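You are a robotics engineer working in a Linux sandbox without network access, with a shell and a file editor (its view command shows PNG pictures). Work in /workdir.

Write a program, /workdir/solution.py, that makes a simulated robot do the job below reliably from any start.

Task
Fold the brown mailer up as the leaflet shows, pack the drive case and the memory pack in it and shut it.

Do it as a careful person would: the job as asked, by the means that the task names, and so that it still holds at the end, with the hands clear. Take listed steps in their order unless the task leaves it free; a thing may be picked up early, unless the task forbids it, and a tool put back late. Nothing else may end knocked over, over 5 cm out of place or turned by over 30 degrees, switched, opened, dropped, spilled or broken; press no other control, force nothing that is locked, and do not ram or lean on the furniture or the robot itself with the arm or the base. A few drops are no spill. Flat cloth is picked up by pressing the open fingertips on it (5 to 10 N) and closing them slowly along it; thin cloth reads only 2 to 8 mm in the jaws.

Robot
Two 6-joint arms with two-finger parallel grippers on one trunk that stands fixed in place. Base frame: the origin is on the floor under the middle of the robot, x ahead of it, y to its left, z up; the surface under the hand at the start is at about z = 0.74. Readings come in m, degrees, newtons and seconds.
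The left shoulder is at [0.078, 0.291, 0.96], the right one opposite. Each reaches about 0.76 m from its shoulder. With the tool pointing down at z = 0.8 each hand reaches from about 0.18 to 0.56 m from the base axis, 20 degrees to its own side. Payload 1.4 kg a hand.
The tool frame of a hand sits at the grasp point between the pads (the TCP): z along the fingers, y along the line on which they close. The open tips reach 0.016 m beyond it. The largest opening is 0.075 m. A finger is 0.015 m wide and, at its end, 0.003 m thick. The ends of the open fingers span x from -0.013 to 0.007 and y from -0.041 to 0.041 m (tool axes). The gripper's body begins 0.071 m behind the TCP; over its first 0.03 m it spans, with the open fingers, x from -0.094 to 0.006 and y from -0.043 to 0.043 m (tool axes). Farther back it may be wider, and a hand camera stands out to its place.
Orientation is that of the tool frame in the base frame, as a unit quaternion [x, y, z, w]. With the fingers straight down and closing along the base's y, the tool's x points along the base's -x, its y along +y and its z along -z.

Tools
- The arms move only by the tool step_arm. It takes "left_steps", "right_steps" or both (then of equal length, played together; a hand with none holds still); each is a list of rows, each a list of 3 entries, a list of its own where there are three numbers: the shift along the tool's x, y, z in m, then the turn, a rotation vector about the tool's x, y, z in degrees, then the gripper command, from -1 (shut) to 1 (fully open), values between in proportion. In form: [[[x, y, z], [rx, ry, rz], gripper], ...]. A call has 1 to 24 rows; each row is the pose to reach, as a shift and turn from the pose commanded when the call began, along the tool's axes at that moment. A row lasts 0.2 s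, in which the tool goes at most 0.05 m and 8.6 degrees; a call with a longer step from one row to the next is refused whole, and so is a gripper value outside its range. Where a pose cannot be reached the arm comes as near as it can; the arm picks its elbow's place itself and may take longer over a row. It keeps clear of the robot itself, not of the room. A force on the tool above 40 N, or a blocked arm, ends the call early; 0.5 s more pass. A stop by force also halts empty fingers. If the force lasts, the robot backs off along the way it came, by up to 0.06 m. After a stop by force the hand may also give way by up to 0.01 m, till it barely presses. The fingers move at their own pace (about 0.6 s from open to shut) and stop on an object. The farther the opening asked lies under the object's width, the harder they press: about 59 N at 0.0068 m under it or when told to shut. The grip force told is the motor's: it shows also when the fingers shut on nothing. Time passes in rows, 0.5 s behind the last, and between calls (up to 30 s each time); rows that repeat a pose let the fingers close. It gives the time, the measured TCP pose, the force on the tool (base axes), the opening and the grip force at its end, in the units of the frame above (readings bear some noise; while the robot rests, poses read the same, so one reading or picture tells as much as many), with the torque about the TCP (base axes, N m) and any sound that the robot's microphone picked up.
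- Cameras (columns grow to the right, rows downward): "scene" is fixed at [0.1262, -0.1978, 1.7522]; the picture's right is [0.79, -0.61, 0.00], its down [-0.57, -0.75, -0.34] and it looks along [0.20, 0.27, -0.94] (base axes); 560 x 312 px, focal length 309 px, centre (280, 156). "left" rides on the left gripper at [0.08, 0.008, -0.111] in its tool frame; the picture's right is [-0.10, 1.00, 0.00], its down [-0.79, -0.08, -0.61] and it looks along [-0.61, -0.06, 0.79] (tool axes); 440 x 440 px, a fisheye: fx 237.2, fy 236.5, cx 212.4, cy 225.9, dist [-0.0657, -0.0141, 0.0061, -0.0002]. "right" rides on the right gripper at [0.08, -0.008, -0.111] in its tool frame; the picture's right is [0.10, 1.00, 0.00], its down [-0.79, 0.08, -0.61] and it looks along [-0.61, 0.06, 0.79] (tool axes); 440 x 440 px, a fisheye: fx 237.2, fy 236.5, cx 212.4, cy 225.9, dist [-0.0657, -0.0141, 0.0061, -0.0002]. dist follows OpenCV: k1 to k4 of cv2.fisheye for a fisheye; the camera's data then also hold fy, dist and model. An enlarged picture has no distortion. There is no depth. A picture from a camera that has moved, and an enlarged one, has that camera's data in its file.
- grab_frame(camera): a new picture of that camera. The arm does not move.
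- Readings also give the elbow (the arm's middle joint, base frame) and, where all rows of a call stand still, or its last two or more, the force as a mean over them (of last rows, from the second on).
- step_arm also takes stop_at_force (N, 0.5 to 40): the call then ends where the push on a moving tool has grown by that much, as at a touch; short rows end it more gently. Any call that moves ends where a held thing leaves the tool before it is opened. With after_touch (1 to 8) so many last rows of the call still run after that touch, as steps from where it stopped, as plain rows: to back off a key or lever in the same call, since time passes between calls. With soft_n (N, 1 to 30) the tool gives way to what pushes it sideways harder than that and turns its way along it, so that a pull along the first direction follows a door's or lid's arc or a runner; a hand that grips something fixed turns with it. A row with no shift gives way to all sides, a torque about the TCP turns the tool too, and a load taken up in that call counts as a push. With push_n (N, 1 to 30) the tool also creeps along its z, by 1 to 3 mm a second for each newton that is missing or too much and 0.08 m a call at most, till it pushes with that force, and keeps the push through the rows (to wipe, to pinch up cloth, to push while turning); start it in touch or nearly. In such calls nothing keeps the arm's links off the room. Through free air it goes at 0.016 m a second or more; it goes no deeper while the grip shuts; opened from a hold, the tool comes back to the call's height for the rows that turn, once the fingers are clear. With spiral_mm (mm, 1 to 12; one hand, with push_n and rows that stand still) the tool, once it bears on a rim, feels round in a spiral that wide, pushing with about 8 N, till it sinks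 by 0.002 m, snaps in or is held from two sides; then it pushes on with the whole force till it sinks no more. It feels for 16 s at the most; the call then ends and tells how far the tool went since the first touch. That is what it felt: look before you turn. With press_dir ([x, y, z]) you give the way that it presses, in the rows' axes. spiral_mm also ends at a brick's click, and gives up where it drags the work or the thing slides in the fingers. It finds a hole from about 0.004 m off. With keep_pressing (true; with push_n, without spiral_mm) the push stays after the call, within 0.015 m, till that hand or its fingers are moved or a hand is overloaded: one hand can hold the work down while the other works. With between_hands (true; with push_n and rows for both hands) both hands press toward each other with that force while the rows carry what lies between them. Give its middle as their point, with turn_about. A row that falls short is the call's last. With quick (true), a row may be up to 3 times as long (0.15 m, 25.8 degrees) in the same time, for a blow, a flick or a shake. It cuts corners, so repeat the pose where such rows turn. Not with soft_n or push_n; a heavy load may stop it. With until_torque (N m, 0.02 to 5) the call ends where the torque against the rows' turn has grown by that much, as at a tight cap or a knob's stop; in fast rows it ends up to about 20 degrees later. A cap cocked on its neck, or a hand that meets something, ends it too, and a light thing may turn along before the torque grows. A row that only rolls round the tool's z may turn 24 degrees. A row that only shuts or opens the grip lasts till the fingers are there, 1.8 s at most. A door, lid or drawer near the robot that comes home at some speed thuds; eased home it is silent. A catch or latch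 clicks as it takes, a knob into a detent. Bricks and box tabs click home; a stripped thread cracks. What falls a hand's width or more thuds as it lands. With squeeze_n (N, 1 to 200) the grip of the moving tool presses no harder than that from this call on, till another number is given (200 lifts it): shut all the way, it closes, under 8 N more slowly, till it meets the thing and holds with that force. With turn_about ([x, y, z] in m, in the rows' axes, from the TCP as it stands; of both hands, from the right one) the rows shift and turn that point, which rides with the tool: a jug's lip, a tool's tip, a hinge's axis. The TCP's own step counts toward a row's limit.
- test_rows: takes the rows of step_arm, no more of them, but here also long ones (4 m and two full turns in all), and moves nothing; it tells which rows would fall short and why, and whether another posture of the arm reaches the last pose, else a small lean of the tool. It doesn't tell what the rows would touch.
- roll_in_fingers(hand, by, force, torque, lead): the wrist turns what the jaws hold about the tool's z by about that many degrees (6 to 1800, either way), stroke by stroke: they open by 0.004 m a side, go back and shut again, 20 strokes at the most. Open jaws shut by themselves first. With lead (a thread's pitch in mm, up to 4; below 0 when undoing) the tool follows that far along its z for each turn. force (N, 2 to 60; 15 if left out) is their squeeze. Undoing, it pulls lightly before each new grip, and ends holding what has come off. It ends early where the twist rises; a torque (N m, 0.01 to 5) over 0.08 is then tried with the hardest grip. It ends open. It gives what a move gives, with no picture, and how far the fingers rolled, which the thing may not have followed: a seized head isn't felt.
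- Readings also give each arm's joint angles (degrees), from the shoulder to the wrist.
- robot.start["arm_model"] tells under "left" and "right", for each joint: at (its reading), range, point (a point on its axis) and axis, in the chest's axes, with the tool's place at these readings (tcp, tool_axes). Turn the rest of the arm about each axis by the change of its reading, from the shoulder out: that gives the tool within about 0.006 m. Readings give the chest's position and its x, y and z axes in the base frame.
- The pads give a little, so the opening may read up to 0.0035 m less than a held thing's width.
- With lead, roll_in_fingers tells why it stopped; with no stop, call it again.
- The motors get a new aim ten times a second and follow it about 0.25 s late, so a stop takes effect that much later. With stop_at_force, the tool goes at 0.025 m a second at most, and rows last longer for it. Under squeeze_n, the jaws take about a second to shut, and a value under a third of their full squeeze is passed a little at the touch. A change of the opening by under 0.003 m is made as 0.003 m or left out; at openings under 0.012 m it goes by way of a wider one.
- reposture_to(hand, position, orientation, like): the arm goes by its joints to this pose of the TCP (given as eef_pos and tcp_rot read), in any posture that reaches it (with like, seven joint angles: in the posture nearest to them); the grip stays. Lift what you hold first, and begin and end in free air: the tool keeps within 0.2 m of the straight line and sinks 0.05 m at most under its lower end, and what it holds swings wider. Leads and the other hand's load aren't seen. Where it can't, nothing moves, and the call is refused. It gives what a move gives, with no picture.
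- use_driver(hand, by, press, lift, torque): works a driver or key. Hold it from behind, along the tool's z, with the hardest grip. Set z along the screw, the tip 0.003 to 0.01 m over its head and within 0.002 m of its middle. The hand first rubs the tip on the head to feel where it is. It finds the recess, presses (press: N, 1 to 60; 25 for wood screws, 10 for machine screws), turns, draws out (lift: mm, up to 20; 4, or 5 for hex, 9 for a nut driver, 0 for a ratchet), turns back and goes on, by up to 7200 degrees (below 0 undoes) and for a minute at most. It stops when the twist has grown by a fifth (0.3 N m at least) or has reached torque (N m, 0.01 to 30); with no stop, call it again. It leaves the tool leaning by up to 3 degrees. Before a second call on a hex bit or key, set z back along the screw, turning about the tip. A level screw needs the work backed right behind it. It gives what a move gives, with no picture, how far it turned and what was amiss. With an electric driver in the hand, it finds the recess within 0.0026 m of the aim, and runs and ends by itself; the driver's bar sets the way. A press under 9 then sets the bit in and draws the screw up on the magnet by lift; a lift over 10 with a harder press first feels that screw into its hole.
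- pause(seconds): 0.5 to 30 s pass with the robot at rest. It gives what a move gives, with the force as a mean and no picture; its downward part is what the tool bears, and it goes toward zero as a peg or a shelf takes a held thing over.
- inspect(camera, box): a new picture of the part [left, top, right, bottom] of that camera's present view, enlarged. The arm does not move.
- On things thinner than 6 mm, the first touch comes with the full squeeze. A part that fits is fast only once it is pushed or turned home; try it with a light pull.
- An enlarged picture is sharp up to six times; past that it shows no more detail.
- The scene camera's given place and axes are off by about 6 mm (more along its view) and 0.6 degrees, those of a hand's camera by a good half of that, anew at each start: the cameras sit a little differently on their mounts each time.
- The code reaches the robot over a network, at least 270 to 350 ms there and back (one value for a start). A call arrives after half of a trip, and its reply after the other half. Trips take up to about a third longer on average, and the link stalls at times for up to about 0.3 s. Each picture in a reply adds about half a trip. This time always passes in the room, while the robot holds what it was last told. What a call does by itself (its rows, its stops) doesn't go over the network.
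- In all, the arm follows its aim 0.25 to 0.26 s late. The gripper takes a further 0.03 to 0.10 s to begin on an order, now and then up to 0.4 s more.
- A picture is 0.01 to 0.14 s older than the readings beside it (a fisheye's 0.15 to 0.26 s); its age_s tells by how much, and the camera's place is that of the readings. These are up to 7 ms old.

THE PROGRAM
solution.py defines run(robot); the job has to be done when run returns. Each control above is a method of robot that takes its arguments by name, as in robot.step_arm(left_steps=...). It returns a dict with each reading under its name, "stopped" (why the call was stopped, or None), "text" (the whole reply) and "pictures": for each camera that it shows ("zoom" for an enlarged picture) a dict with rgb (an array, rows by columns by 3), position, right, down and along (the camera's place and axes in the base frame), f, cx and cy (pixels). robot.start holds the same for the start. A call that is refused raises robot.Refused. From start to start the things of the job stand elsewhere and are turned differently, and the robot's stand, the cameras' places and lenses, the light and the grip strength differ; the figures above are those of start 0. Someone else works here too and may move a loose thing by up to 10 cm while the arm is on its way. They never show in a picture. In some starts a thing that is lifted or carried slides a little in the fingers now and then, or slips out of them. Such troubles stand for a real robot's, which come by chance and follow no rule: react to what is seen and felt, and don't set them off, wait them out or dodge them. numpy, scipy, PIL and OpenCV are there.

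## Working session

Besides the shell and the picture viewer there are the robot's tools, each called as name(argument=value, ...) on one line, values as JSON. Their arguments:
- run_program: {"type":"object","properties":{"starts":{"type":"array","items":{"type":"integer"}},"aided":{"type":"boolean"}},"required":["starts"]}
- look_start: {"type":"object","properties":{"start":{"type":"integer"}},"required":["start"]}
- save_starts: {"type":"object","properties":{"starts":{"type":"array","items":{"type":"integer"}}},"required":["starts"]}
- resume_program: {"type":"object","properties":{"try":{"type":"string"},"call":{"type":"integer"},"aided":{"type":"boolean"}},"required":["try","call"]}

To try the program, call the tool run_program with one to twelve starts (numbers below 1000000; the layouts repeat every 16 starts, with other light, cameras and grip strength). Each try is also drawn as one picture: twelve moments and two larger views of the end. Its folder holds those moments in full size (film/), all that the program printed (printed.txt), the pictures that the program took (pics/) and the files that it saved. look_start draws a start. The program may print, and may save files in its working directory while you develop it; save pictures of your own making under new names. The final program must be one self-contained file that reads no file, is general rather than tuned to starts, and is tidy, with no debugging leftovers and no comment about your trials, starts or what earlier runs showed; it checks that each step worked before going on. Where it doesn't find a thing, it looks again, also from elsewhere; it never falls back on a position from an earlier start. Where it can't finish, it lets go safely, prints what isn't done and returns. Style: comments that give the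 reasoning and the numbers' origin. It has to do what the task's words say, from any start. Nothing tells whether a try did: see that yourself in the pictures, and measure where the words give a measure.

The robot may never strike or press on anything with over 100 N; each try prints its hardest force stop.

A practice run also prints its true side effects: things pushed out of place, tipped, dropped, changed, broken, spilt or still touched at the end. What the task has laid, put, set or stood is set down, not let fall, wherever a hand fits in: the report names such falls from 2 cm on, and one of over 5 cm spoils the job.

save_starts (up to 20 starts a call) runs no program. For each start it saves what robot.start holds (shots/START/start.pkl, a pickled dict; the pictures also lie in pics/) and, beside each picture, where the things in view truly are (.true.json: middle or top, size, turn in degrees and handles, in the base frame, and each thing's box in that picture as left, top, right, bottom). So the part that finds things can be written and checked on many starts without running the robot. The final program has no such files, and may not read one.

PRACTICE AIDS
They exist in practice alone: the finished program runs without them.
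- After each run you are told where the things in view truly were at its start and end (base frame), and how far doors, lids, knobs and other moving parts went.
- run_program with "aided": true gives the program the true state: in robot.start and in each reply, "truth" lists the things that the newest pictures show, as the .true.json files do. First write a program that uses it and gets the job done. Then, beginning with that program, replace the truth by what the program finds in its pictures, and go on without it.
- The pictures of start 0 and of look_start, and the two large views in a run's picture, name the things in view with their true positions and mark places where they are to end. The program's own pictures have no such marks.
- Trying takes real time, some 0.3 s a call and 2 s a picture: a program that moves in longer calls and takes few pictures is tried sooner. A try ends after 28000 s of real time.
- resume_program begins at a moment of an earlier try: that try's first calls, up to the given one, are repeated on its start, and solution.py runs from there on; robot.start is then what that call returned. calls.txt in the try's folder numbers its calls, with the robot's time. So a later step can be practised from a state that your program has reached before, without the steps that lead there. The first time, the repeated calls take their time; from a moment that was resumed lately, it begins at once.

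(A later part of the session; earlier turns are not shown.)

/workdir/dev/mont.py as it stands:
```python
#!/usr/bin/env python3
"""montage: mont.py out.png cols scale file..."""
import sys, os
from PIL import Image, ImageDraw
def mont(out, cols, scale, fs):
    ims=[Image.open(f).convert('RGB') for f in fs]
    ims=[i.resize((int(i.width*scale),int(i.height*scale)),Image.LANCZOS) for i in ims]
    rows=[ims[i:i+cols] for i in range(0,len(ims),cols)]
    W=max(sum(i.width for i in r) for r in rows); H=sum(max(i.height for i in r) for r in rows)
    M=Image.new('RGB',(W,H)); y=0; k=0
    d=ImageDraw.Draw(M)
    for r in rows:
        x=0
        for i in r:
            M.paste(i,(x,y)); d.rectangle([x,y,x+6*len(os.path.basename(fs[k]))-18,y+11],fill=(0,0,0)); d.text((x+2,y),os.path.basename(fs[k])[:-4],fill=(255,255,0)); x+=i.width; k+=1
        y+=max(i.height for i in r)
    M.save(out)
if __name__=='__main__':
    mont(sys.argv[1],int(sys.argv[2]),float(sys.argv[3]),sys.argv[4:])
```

View /workdir/pics/m.png

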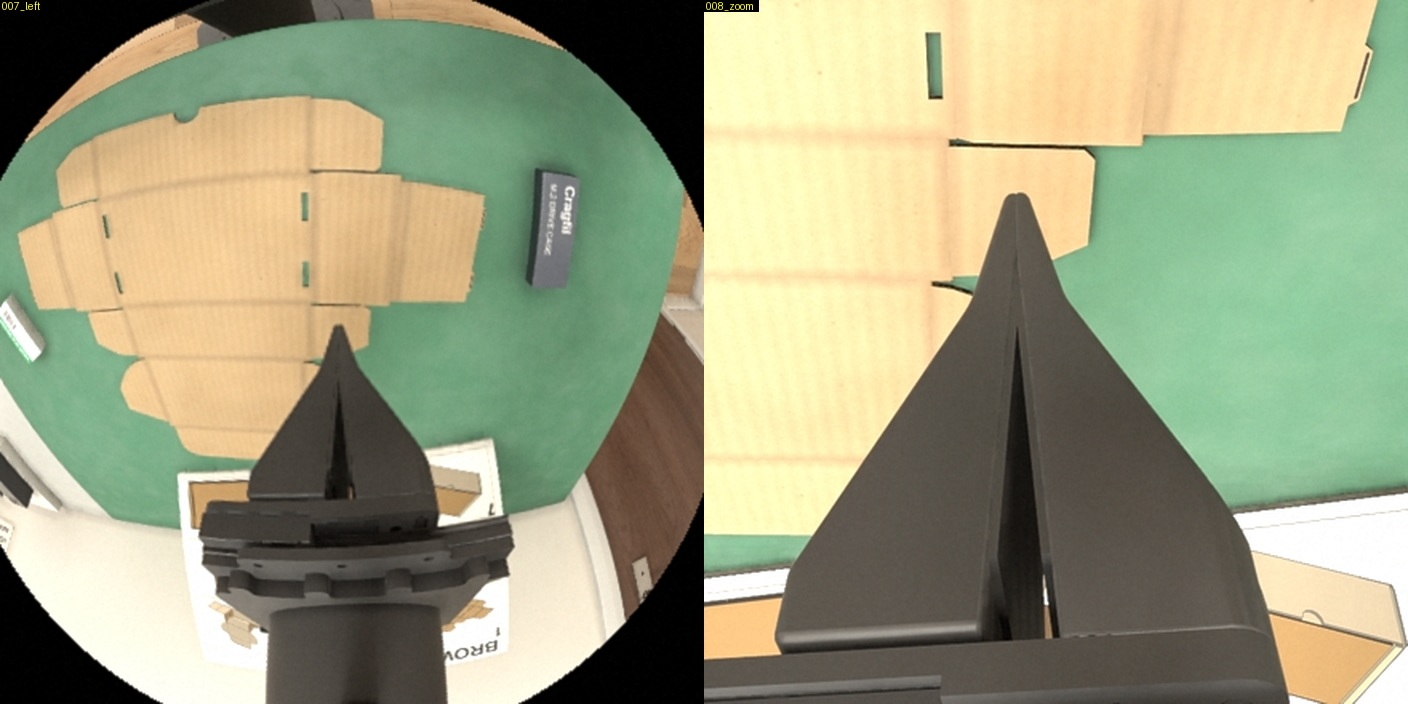

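```bash
cd /workdir; cat > dev/lib0.py <<'EOF'
import numpy as np, pickle, time
from scipy.spatial.transform import Rotation as Rot
np.set_printoptions(precision=4,suppress=True,linewidth=200)
def T_of(p,R):
    T=np.eye(4); T[:3,:3]=R; T[:3,3]=p; return T
def rot(axis,deg):
    a=np.asarray(axis,float); return Rot.from_rotvec(a/np.linalg.norm(a)*np.radians(deg)).as_matrix()
DOWN=np.diag([-1.,1,-1])
def read_pose(r,h):
    return T_of(r[h+'_eef_pos'],Rot.from_quat(r[h+'_tcp_rot']).as_matrix())
class Chain:
    def __init__(s,m,chest):
        k=[0,1,3,4,5,6]
        s.q0=np.radians(np.array(m['at'])[k]); s.lim=np.radians(np.array(m['range'])[k])
        s.p=np.array(m['point'])[k]+chest; s.a=np.array(m['axis'])[k]; s.a/=np.linalg.norm(s.a,axis=1)[:,None]
        s.T0=T_of(np.array(m['tcp'])+chest,Rot.from_matrix(np.array(m['tool_axes']).T).as_matrix())
    def fk(s,q,full=False):
        R=np.eye(3); t=np.zeros(3); P=[];A=[]
        Rs=Rot.from_rotvec(s.a*(q-s.q0)[:,None]).as_matrix()
        for i in range(6):
            P.append(R@s.p[i]+t); A.append(R@s.a[i])
            t=t+R@(s.p[i]-Rs[i]@s.p[i]); R=R@Rs[i]
        T=T_of(t,R)@s.T0
        if not full: return T
        P=np.array(P);A=np.array(A)
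        return T,np.vstack([np.cross(A,T[:3,3]-P).T,A.T]),P,A
    def ik(s,T,q=None):
        q=s.q0.copy() if q is None else q.copy()
        for i in range(60):
            F,J,_,_=s.fk(q,True)
            e=np.r_[T[:3,3]-F[:3,3],Rot.from_matrix(T[:3,:3]@F[:3,:3].T).as_rotvec()]
            if np.abs(e).max()<1e-6: break
            d=np.linalg.solve(J.T@J+1e-5*np.eye(6),J.T@e); d*=min(1,0.3/np.abs(d).max())
            q=np.clip(q+d,s.lim[:,0],s.lim[:,1])
        return q,np.abs(e).max()
def interp(A,B,f):
    rv=Rot.from_matrix(A[:3,:3].T@B[:3,:3]).as_rotvec()
    return T_of(A[:3,3]+(B[:3,3]-A[:3,3])*f,A[:3,:3]@Rot.from_rotvec(rv*f).as_matrix())
def dist(A,B):
    return np.linalg.norm(A[:3,3]-B[:3,3]),np.degrees(Rot.from_matrix(A[:3,:3].T@B[:3,:3]).magnitude())
class Bot:
    def __init__(s,robot):
        s.r=robot; s.last=robot.start; s.log=[]
        s.cmd={h:read_pose(robot.start,h) for h in('left','right')}; s.grip={'left':1,'right':1}
        s.chain={h:Chain(robot.start['arm_model'][h],np.array(robot.start['chest position'])) for h in s.cmd}
    def rec(s,kind,r):
        s.log.append((kind,{h:s.cmd[h].copy() for h in s.cmd},{k:v for k,v in r.items() if k!='text'}))
    def save(s): pickle.dump(s.log,open('log.pkl','wb'))
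    def play(s,paths,**kw):
        n=max(len(p) for p in paths.values())
        for i in range(0,n,24):
            args={}
            for h,p in paths.items():
                p=(p+[p[-1]]*n)[:n][i:i+24]; C=np.linalg.inv(s.cmd[h]); rows=[]
                for T in p:
                    D=C@T; rows.append([D[:3,3].tolist(),Rot.from_matrix(D[:3,:3]).as_rotvec(degrees=True).tolist(),s.grip[h]])
                args[h+'_steps']=rows; s.cmd[h]=p[-1]
            s.last=s.r.step_arm(**args,**kw); s.rec('step',s.last)
            if s.last['stopped']: print('STOP',s.last['stopped']); break
        return s.last
    def line(s,h,T,v=0.03,w=7,A=None):
        A=s.cmd[h] if A is None else A
        d,a=dist(A,T); n=max(1,int(np.ceil(max(d/v,a/w))))
        return [interp(A,T,(i+1)/n) for i in range(n)]
    def go(s,v=0.03,w=7,**tg):
        return s.play({h:s.line(h,T,v,w) for h,T in tg.items()})
    def pic(s,c):
        r=s.r.grab_frame(camera=c); s.rec('pic_'+c,{**s.last,**r}); return r
    def zoom(s,c,box):
        r=s.r.inspect(camera=c,box=[int(b) for b in box]); s.rec('zoom_'+c,{**s.last,**r}); return r
def proj(p,X):
    d=np.atleast_2d(X)-p['position']; x=d@p['right'];y=d@p['down'];z=d@p['along']
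    if 'dist' in p:
        r=np.hypot(x,y); th=np.arctan2(r,z); k=p['dist']; t2=th*th
        td=th*(1+t2*(k[0]+t2*(k[1]+t2*(k[2]+t2*k[3]))))/np.maximum(r,1e-9)
        return np.c_[p['cx']+p['f']*x*td,p['cy']+p['fy']*y*td]
    return np.c_[p['cx']+p['f']*x/z,p['cy']+p['f']*y/z]
EOF
cat > dev/e1.py <<'EOF'
def run(robot):
    b=Bot(robot)
    T={t['name']:t for t in robot.start['truth']}
    m=T['brown mailer']; M=T_of(m['centre'],rot([0,0,1],m['yaw']+90))
    sc=robot.start['pictures']['scene']
    for u in (-0.05,0.08,0.21):
        for v in (-0.11,0.11):
            c=proj(sc,(M@[u,v,0,1])[:3])[0]
            b.zoom('scene',[c[0]-46,c[1]-26,c[0]+47,c[1]+26])
    # look at the right gripper with the left camera
    b.grip['left']=1
    # left camera looks along base -y horizontally
    Rl=rot([1,0,0],-50)@rot([0,0,1],-90)@DOWN
    b.go(left=T_of([0.33,0.17,0.93],rot([0,0,1],-90)@DOWN),right=T_of([0.33,-0.2,0.95],DOWN))
    b.go(left=T_of([0.33,0.13,0.90],Rl))
    for yaw,g in ((0,-1),(0,1),(90,1),(90,-1),(-45,-1)):
        b.grip['right']=g
        p=b.line('right',T_of([0.33,-0.10,0.92],rot([0,0,1],yaw)@DOWN))
        b.play({'right':p+[p[-1]]*5})
        r=b.pic('left'); c=proj(r['pictures']['left'],[0.33,-0.10,0.97])[0]
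        b.zoom('left',[c[0]-90,c[1]-90,c[0]+90,c[1]+90])
        c=proj(r['pictures']['left'],[0.33,-0.10,0.925])[0]
        b.zoom('left',[c[0]-40,c[1]-40,c[0]+40,c[1]+40])
    b.save()
EOF
cat dev/lib0.py dev/e1.py > solution.py
```

```text
(no output)
```

run_program(starts=[12], aided=true)

```text
start 12: the program ran to its end; ended at 33 s after 29 calls; force stops 0; side effects: none; picture: runs/004_start12/film.png
truly, at the start (base frame, m): brown mailer middle [0.459, -0.015, 0.741], turned -79.0 degrees; drive case middle [0.56, 0.254, 0.748], turned -172.0 degrees; brown mailer inside top [0.462, -0.014, 0.743], turned -79.0 degrees; memory pack middle [0.519, -0.3, 0.748], turned -61.0 degrees; brown mailer left inner wall middle [0.422, 0.173, 0.741], turned to 0.0 degrees (shut 90.0, open 0.0); brown mailer right inner wall middle [0.495, -0.202, 0.741], turned to 0.0 degrees (shut 90.0, open 0.0); brown mailer left wall top middle [0.429, 0.14, 0.741], turned to 0.0 degrees (shut 90.0, open 0.0); brown mailer right front ear middle [0.398, -0.142, 0.741], turned to -0.0 degrees (shut 90.0, open 0.0); brown mailer right wall top middle [0.488, -0.17, 0.741], turned to 0.0 degrees (shut 90.0, open 0.0); brown mailer left front ear middle [0.355, 0.081, 0.741], turned to -0.0 degrees (shut 90.0, open 0.0)
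truly, at the end (base frame, m): brown mailer middle [0.459, -0.015, 0.741], turned -79.0 degrees; drive case middle [0.56, 0.254, 0.748], turned -172.0 degrees; brown mailer inside top [0.462, -0.014, 0.743], turned -79.0 degrees; memory pack middle [0.519, -0.3, 0.748], turned -61.0 degrees; brown mailer left front ear middle [0.355, 0.081, 0.741], turned to -0.0 degrees (shut 90.0, open 0.0); brown mailer left wall top middle [0.429, 0.14, 0.741], turned to 0.0 degrees (shut 90.0, open 0.0); brown mailer left inner wall middle [0.422, 0.173, 0.741], turned to 0.0 degrees (shut 90.0, open 0.0); brown mailer right front ear middle [0.398, -0.142, 0.741], turned to -0.0 degrees (shut 90.0, open 0.0); brown mailer left outer wall middle [0.435, 0.107, 0.741], turned to -0.0 degrees (shut 90.0, open 0.0); brown mailer front wall middle [0.376, -0.031, 0.741], turned to 0.0 degrees (shut 90.0, open 0.0); brown mailer right outer wall middle [0.482, -0.137, 0.741], turned to -0.0 degrees (shut 90.0, open 0.0); brown mailer right wall top middle [0.488, -0.17, 0.741], turned to 0.0 degrees (shut 90.0, open 0.0); brown mailer left back ear middle [0.519, 0.113, 0.741], turned to 0.0 degrees (shut 90.0, open 0.0); brown mailer right inner wall middle [0.495, -0.202, 0.741], turned to 0.0 degrees (shut 90.0, open 0.0); brown mailer right back ear middle [0.562, -0.111, 0.741], turned to 0.0 degrees (shut 90.0, open 0.0); brown mailer back wall middle [0.542, 0.001, 0.741], turned to -0.0 degrees (shut 90.0, open 0.0)
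truly, parts that move: brown mailer left inner wall turns from 90 (shut) to 0 (open) degrees: 0 at the start, 0 to 0 on the way, 0 at the end; brown mailer right inner wall turns from 90 (shut) to 0 (open) degrees: 0 at the start, 0 to 0 on the way, 0 at the end; brown mailer left wall top turns from 90 (shut) to 0 (open) degrees: 0 at the start, 0 to 0 on the way, 0 at the end; brown mailer right front ear turns from 90 (shut) to 0 (open) degrees: -0 at the start, -0 to -0 on the way, -0 at the end; brown mailer right wall top turns from 90 (shut) to 0 (open) degrees: 0 at the start, 0 to 0 on the way, 0 at the end; brown mailer left front ear turns from 90 (shut) to 0 (open) degrees: -0 at the start, -0 to -0 on the way, -0 at the end; brown mailer left outer wall turns from 90 (shut) to 0 (open) degrees: -0 at the start, -0 to -0 on the way, -0 at the end; brown mailer right outer wall turns from 90 (shut) to 0 (open) degrees: -0 at the start, -0 to -0 on the way, -0 at the end
```

```bash
cd /workdir; ls runs/004_start12 runs/004_start12/pics | tr '\n' ' '; cd runs/004_start12/pics; python3 ../../../dev/mont.py /workdir/pics/m.png 5 0.8 $(ls *left.png | tail -5) $(ls *zoom.png | tail -10 | awk 'NR%2==1') $(ls *zoom.png | tail -10 | awk 'NR%2==0')
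```

```text
runs/004_start12: calls.txt film film.png log.pkl pics printed.txt solution.py  runs/004_start12/pics: 000_left.json 000_left.png 000_right.json 000_right.png 000_scene.json 000_scene.png 001_zoom.json 001_zoom.png 002_zoom.json 002_zoom.png 003_zoom.json 003_zoom.png 004_zoom.json 004_zoom.png 005_zoom.json 005_zoom.png 006_zoom.json 006_zoom.png 011_left.json 011_left.png 013_zoom.json 013_zoom.png 014_zoom.json 014_zoom.png 016_left.json 016_left.png 017_zoom.json 017_zoom.png 018_zoom.json 018_zoom.png 021_left.json 021_left.png 022_zoom.json 022_zoom.png 023_zoom.json 023_zoom.png 025_left.json 025_left.png 026_zoom.json 026_zoom.png 027_zoom.json 027_zoom.png 031_left.json 031_left.png 032_zoom.json 032_zoom.png 033_zoom.json 033_zoom.png 
```

View /workdir/pics/m.png

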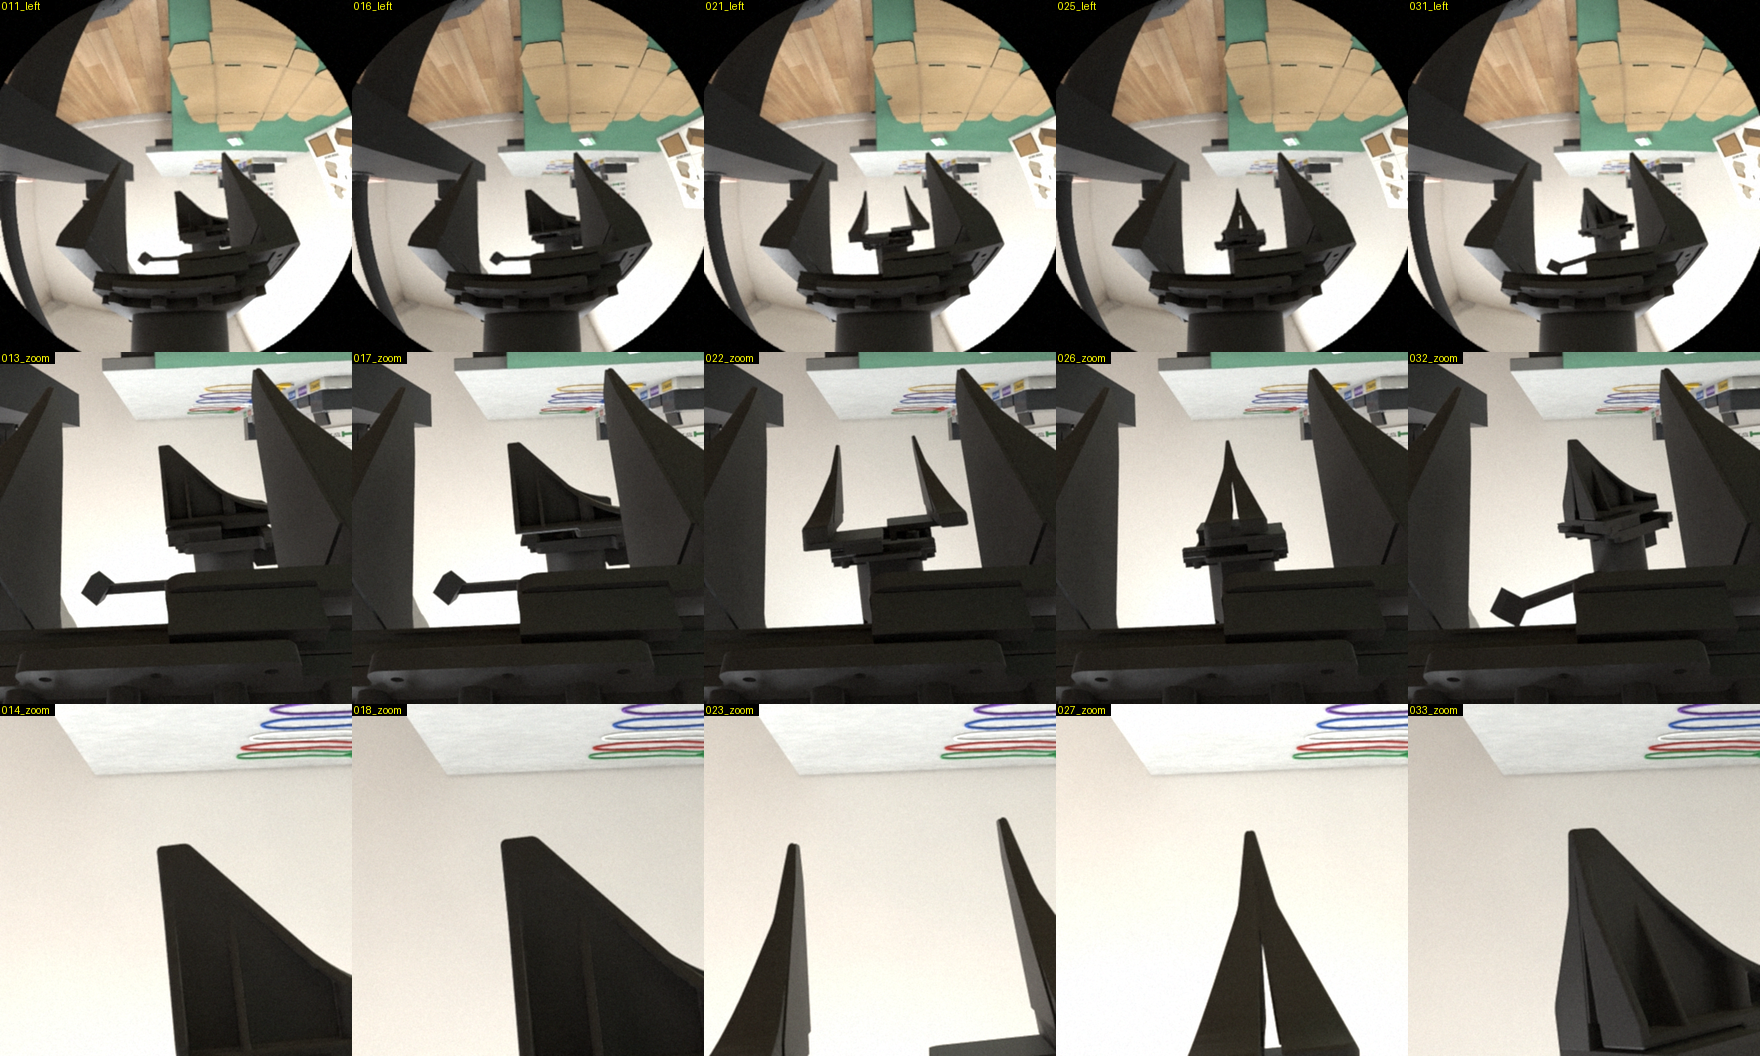

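```bash
cd /workdir; cat > dev/rect1.py <<'EOF'
import sys; sys.path.insert(0,'dev')
from lib0 import *
import cv2
L=pickle.load(open('runs/004_start12/log.pkl','rb'))
Z=[l for l in L if l[0]=='zoom_left']
def rect(p,O,ex,ey,xr,yr,s):
    xs=np.arange(xr[0],xr[1],1/s); ys=np.arange(yr[0],yr[1],1/s)
    X,Y=np.meshgrid(xs,ys); P=O+(X.reshape(-1,1)*ex+Y.reshape(-1,1)*ey)/1000
    uv=proj(p,P).astype(np.float32)
    im=cv2.remap(p['rgb'],uv[:,0].reshape(X.shape),uv[:,1].reshape(X.shape),cv2.INTER_LINEAR)
    im=(255*(im/255.)**0.55).astype(np.uint8)
    for x in range(xr[0],xr[1],10):
        cv2.line(im,(int((x-xr[0])*s),0),(int((x-xr[0])*s),im.shape[0]),(255,0,0) if x==0 else (0,160,255),1); cv2.putText(im,str(x),(int((x-xr[0])*s),10),0,0.3,(200,0,0))
    for y in range(yr[0],yr[1],10):
        cv2.line(im,(0,int((y-yr[0])*s)),(im.shape[1],int((y-yr[0])*s)),(255,0,0) if y==0 else (0,160,255),1); cv2.putText(im,str(y),(0,int((y-yr[0])*s)),0,0.3,(200,0,0))
    return im
out=[]
for i,ax in ((0,0),(6,1),(4,1)):
    r=Z[i][2]; T=read_pose(r,'right'); p=r['pictures']['zoom']
    out.append(rect(p,T[:3,3],T[:3,ax],T[:3,2],(-110,110) if ax==0 else (-80,80),(-150,50),3.2))
cv2.imwrite('pics/m.png',np.hstack(out)[:,:,::-1])
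EOF
python3 dev/rect1.py
```

```text
(no output)
```

View /workdir/pics/m.png

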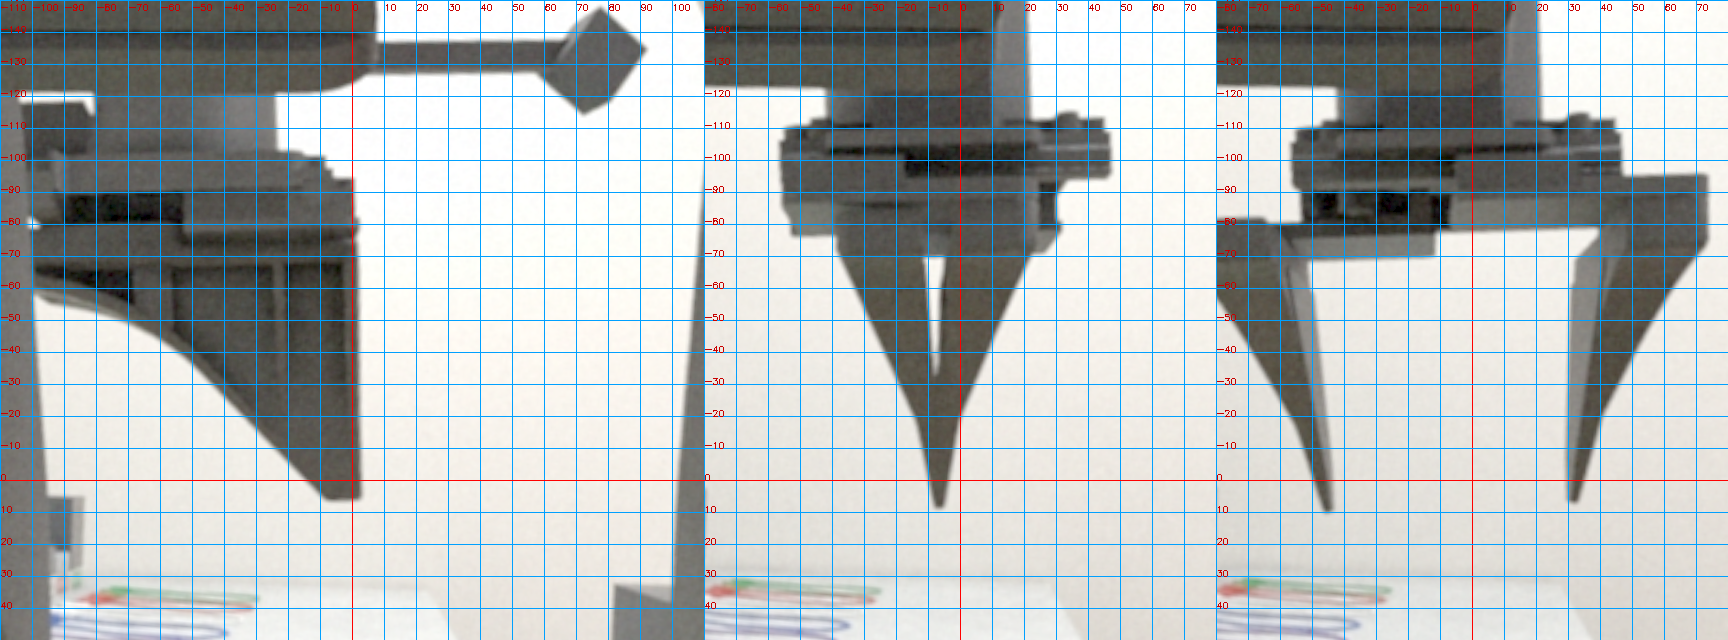

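```bash
cd /workdir; cat > dev/rect2.py <<'EOF'
import sys; sys.path.insert(0,'dev')
from lib0 import *
import cv2
L=pickle.load(open('runs/004_start12/log.pkl','rb'))
Z=[l for l in L if l[0]=='zoom_scene']
s=4
def build(M):
    us=np.arange(-130,290,1/s); vs=np.arange(-235,235,1/s)
    V,U=np.meshgrid(vs,us); P=(M@np.c_[U.ravel()/1000,V.ravel()/1000,0*U.ravel(),1+0*U.ravel()].T).T[:,:3]
    acc=np.zeros(U.shape+(3,)); w=np.zeros(U.shape)
    for z in Z:
        p=z[2]['pictures']['zoom']; uv=(proj(p,P)-0.5).astype(np.float32)
        a=cv2.remap(p['rgb'],uv[:,0].reshape(U.shape),uv[:,1].reshape(U.shape),cv2.INTER_CUBIC).astype(float)
        m=((uv[:,0]>2)&(uv[:,0]<557)&(uv[:,1]>2)&(uv[:,1]<309)).reshape(U.shape)
        acc+=a*m[...,None]; w+=m
    return (acc/np.maximum(w,1)[...,None]).astype(np.uint8)
M=T_of([0.459,-0.015,0.743],rot([0,0,1],11))
im=build(M)
# slots
g=im[...,0].astype(int)-im[...,1]
n,lab,st,c=cv2.connectedComponentsWithStats((g<0).astype(np.uint8))
S=[]
for i in range(n):
    if 800<st[i,4]<3000 and st[i,3]<130: print(st[i]/s,c[i]/s-[235,130]); S.append(c[i]/s-[235,130])
S=np.array(S); c=S.mean(0); print(c)
A=np.linalg.lstsq(np.c_[np.sign(S),np.ones(4)],S,rcond=None)[0]; print(A)
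ang=np.degrees(np.arctan2(A[0,1],A[0,0])); print(ang)
M=M@T_of([c[1]/1000,c[0]/1000,0],rot([0,0,1],-ang))
im=build(M); np.save('pics/blank.npy',im)
im=im[:,int(215*s):].copy()
for x in range(-20,235,10):
    cv2.line(im,(int((x+20)*s),0),(int((x+20)*s),8),(255,255,255),1); cv2.putText(im,str(x),(int((x+20)*s),20),0,0.35,(255,255,255))
for y in range(-130,290,10):
    cv2.putText(im,str(y),(0,int((y+130)*s)),0,0.35,(255,255,255))
    for x in range(-20,235,10): cv2.circle(im,(int((x+20)*s),int((y+130)*s)),1,(0,0,255),-1)
cv2.imwrite('pics/m.png',im[:,:,::-1])
EOF
python3 dev/rect2.py
```

```text
[152.    77.25   4.25  22.   340.5 ] [-81.0604 -41.8623]
[325.25  77.5    4.25  22.25 358.25] [ 92.247  -41.4848]
[152.   133.75   4.25  22.   341.  ] [-81.1138  14.502 ]
[325.   134.25   4.5   22.   350.75] [92.1003 14.9604]
[  5.5433 -13.4712]
[[ 86.6304   0.209 ]
 [ -0.05    28.2024]
 [  5.5433 -13.4712]]
0.13821840220017145
```

View /workdir/pics/m.png

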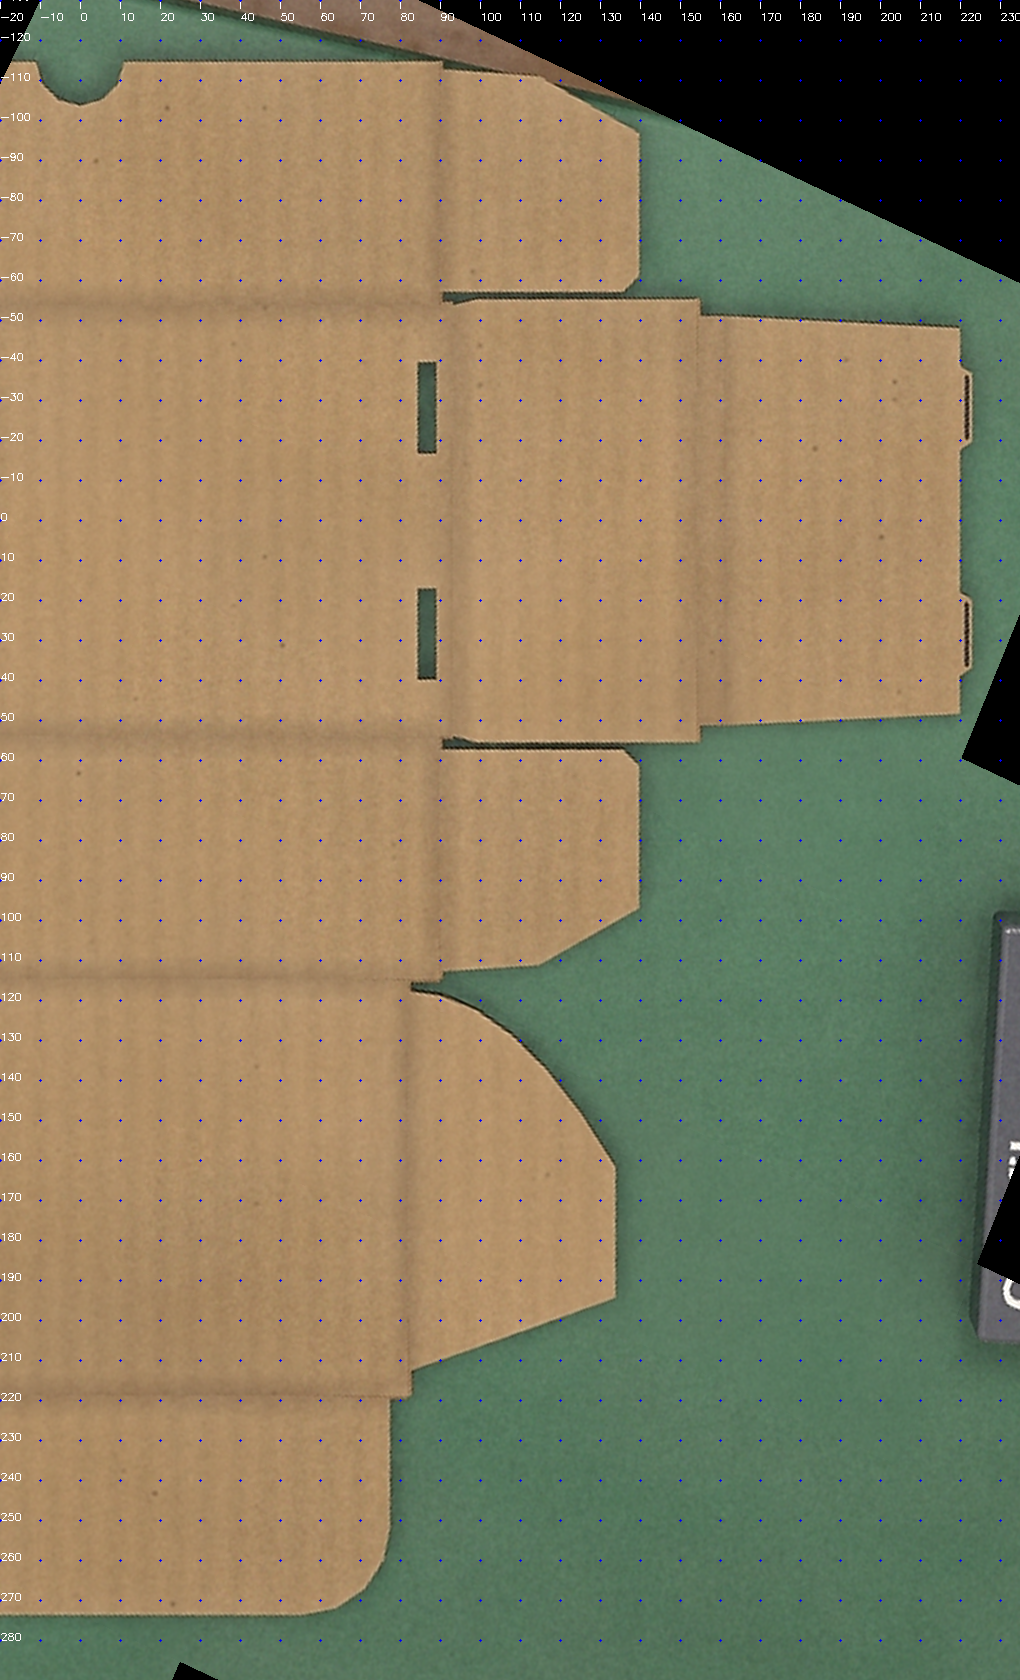

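```bash
cd /workdir; cat > dev/outl.py <<'EOF'
import numpy as np, cv2
im=np.load('pics/blank.npy').astype(float); s=4
g=im[...,0]-im[...,1]
lum=im.sum(2)
m=((g>2)&(lum>330)).astype(np.uint8)
n,lab,st,c=cv2.connectedComponentsWithStats(cv2.erode(m,np.ones((1,1))))
m=(lab==lab[130*s,235*s]).astype(np.uint8)
cs,_=cv2.findContours(m,cv2.RETR_LIST,cv2.CHAIN_APPROX_NONE)
for c in cs:
    if cv2.contourArea(c)>500:
        a=cv2.approxPolyDP(c,1.8,True)[:,0]/s-[235,130]
        print([(round(float(u),1),round(float(v),1)) for v,u in a])
EOF
python3 dev/outl.py
cat > dev/e2.py <<'EOF'
def jgo(b,h,q1):
    ch=b.chain[h]; q0=b.q[h]
    n=1
    while True:
        P=[ch.fk(q0+(q1-q0)*i/n) for i in range(n+1)]
        if all(dist(P[i],P[i+1])[0]<0.04 and dist(P[i],P[i+1])[1]<8 for i in range(n)): break
        n+=1
    b.q[h]=q1
    return P[1:]
def run(robot):
    b=Bot(robot); b.q={h:b.chain[h].q0.copy() for h in b.cmd}
    T={t['name']:t for t in robot.start['truth']}
    m=T['brown mailer']; C=np.array(m['centre'])
    rng=np.random.default_rng(1)
    b.grip={'left':-1,'right':-1}
    park={'left':T_of([0.27,0.46,1.0],DOWN),'right':T_of([0.27,-0.46,1.0],DOWN)}
    b.play({h:jgo(b,h,b.chain[h].ik(park[h])[0]) for h in park})
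    b.pic('scene')
    for h,sg in(('left',1),('right',-1)):
        ch=b.chain[h]; k=0
        while k<30:
            p=np.r_[C[0]+rng.uniform(-0.13,0.10),C[1]+sg*rng.uniform(-0.1,0.22),rng.uniform(0.81,0.90)]
            az=rng.uniform(0,6.28)
            R=rot([np.cos(az),np.sin(az),0],rng.uniform(0,45))@rot([0,0,1],-sg*rng.uniform(-70,160))@DOWN
            q,e=ch.ik(T_of(p,R))
            if e>1e-4 or (q<ch.lim[:,0]+0.08).any() or (q>ch.lim[:,1]-0.08).any() or q[2]<0.3: continue
            cam=p+R@[0.08,0,-0.111]; al=R@[-0.61,0,0.79]; d=C+[0.05,0,0]-cam
            if al@d/np.linalg.norm(d)<0.8: continue
            q0=b.q[h]; P=jgo(b,h,q)
            if min(T[2,3] for T in P)<0.8 or min((T@[x,y,z,1])[0] for T in P for x,y,z in ((0.1,0,-0.12),(-0.1,0,-0.1),(0,0,-0.2)))<0.17: b.q[h]=q0; continue
            b.play({h:P+[P[-1]]*2}); b.pic(h); k+=1
        b.play({h:jgo(b,h,ch.ik(park[h])[0])})
    b.save()
EOF
cat dev/lib0.py dev/e2.py > solution.py
```

```text
[(16.8, 84.5), (16.8, 88.8), (17.5, 89.2), (40.0, 89.0), (39.5, 84.0), (17.5, 84.0)]
[(16.8, -88.8), (16.8, -84.5), (18.0, -84.0), (39.2, -84.0), (40.0, -84.8), (39.5, -89.2), (17.2, -89.2)]
[(-39.8, 84.5), (-39.5, 89.2), (-17.0, 89.2), (-16.5, 88.8), (-16.5, 84.8), (-17.2, 84.0)]
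[(-39.8, -89.0), (-39.2, -84.2), (-17.2, -84.0), (-16.5, -84.5), (-17.0, -89.2)]
[(-48.0, -219.5), (-46.5, -220.0), (-38.8, -219.8), (-37.5, -221.8), (-35.5, -223.0), (-21.0, -223.0), (-19.0, -222.2), (-18.2, -220.5), (-16.8, -219.8), (17.8, -219.8), (20.0, -222.8), (36.2, -222.8), (39.0, -219.8), (48.0, -219.5), (51.0, -167.2), (51.0, -155.0), (51.8, -154.5), (55.0, -154.8), (55.5, -153.2), (55.5, -99.5), (53.8, -93.8), (54.5, -90.2), (57.0, -90.0), (57.5, -90.8), (57.5, -135.8), (62.2, -139.8), (91.5, -139.8), (97.2, -139.0), (111.2, -114.2), (112.5, -90.5), (114.2, -90.2), (115.0, -89.2), (115.0, -83.0), (117.0, -82.0), (118.0, -82.8), (119.0, -90.5), (121.5, -96.8), (128.2, -107.2), (137.0, -116.2), (148.8, -125.5), (161.5, -133.5), (193.8, -133.5), (195.0, -131.8), (212.5, -82.2), (218.5, -82.5), (219.5, -81.2), (219.0, -77.0), (251.8, -77.2), (260.0, -75.5), (268.0, -69.8), (272.0, -63.2), (273.5, -56.2), (273.5, 56.2), (272.0, 63.5), (267.8, 70.2), (259.2, 76.0), (252.5, 77.2), (247.0, 77.0), (245.8, 77.5), (245.0, 77.0), (242.0, 77.5), (240.0, 77.0), (219.2, 77.2), (219.0, 80.5), (219.5, 81.2), (218.2, 82.8), (212.8, 82.5), (195.5, 130.8), (193.5, 133.8), (162.0, 133.8), (148.5, 125.2), (136.8, 116.0), (128.5, 107.5), (122.5, 99.0), (118.8, 89.5), (118.0, 82.8), (116.2, 82.0), (115.0, 82.8), (114.8, 88.8), (115.2, 89.5), (112.8, 90.5), (112.2, 92.2), (111.2, 114.2), (97.2, 139.0), (94.0, 139.8), (61.2, 139.5), (57.5, 135.8), (57.5, 90.5), (54.2, 89.8), (54.5, 92.8), (53.8, 93.8), (55.5, 99.5), (55.5, 152.0), (55.0, 154.8), (51.5, 154.5), (51.0, 155.0), (48.5, 218.0), (48.0, 219.8), (39.2, 219.5), (36.5, 222.8), (20.0, 222.8), (18.0, 219.8), (-17.2, 219.8), (-20.0, 222.8), (-35.2, 223.0), (-37.0, 222.5), (-39.0, 219.8), (-48.0, 219.5), (-51.0, 164.2), (-50.8, 156.5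), (-51.2, 154.8), (-55.5, 154.5), (-55.0, 153.2), (-55.2, 99.5), (-53.8, 94.0), (-54.5, 93.0), (-54.2, 90.8), (-54.8, 90.2), (-56.5, 90.2), (-56.8, 89.5), (-57.5, 90.8), (-57.2, 135.8), (-61.0, 139.5), (-96.2, 139.8), (-97.8, 138.2), (-111.0, 115.0), (-112.5, 90.8), (-114.8, 90.2), (-114.8, 12.0), (-114.2, 10.8), (-108.8, 9.2), (-105.5, 6.0), (-103.5, -0.5), (-104.8, -5.2), (-108.5, -9.2), (-114.5, -11.2), (-114.5, -17.2), (-83.5, -32.2), (-112.5, -93.8), (-111.0, -114.8), (-96.5, -139.8), (-61.2, -139.8), (-57.0, -135.5), (-57.5, -91.5), (-56.8, -90.2), (-54.2, -90.8), (-54.5, -92.8), (-53.8, -94.5), (-55.2, -99.0), (-55.2, -154.8), (-51.5, -154.8), (-50.8, -155.8), (-50.8, -169.5)]
```

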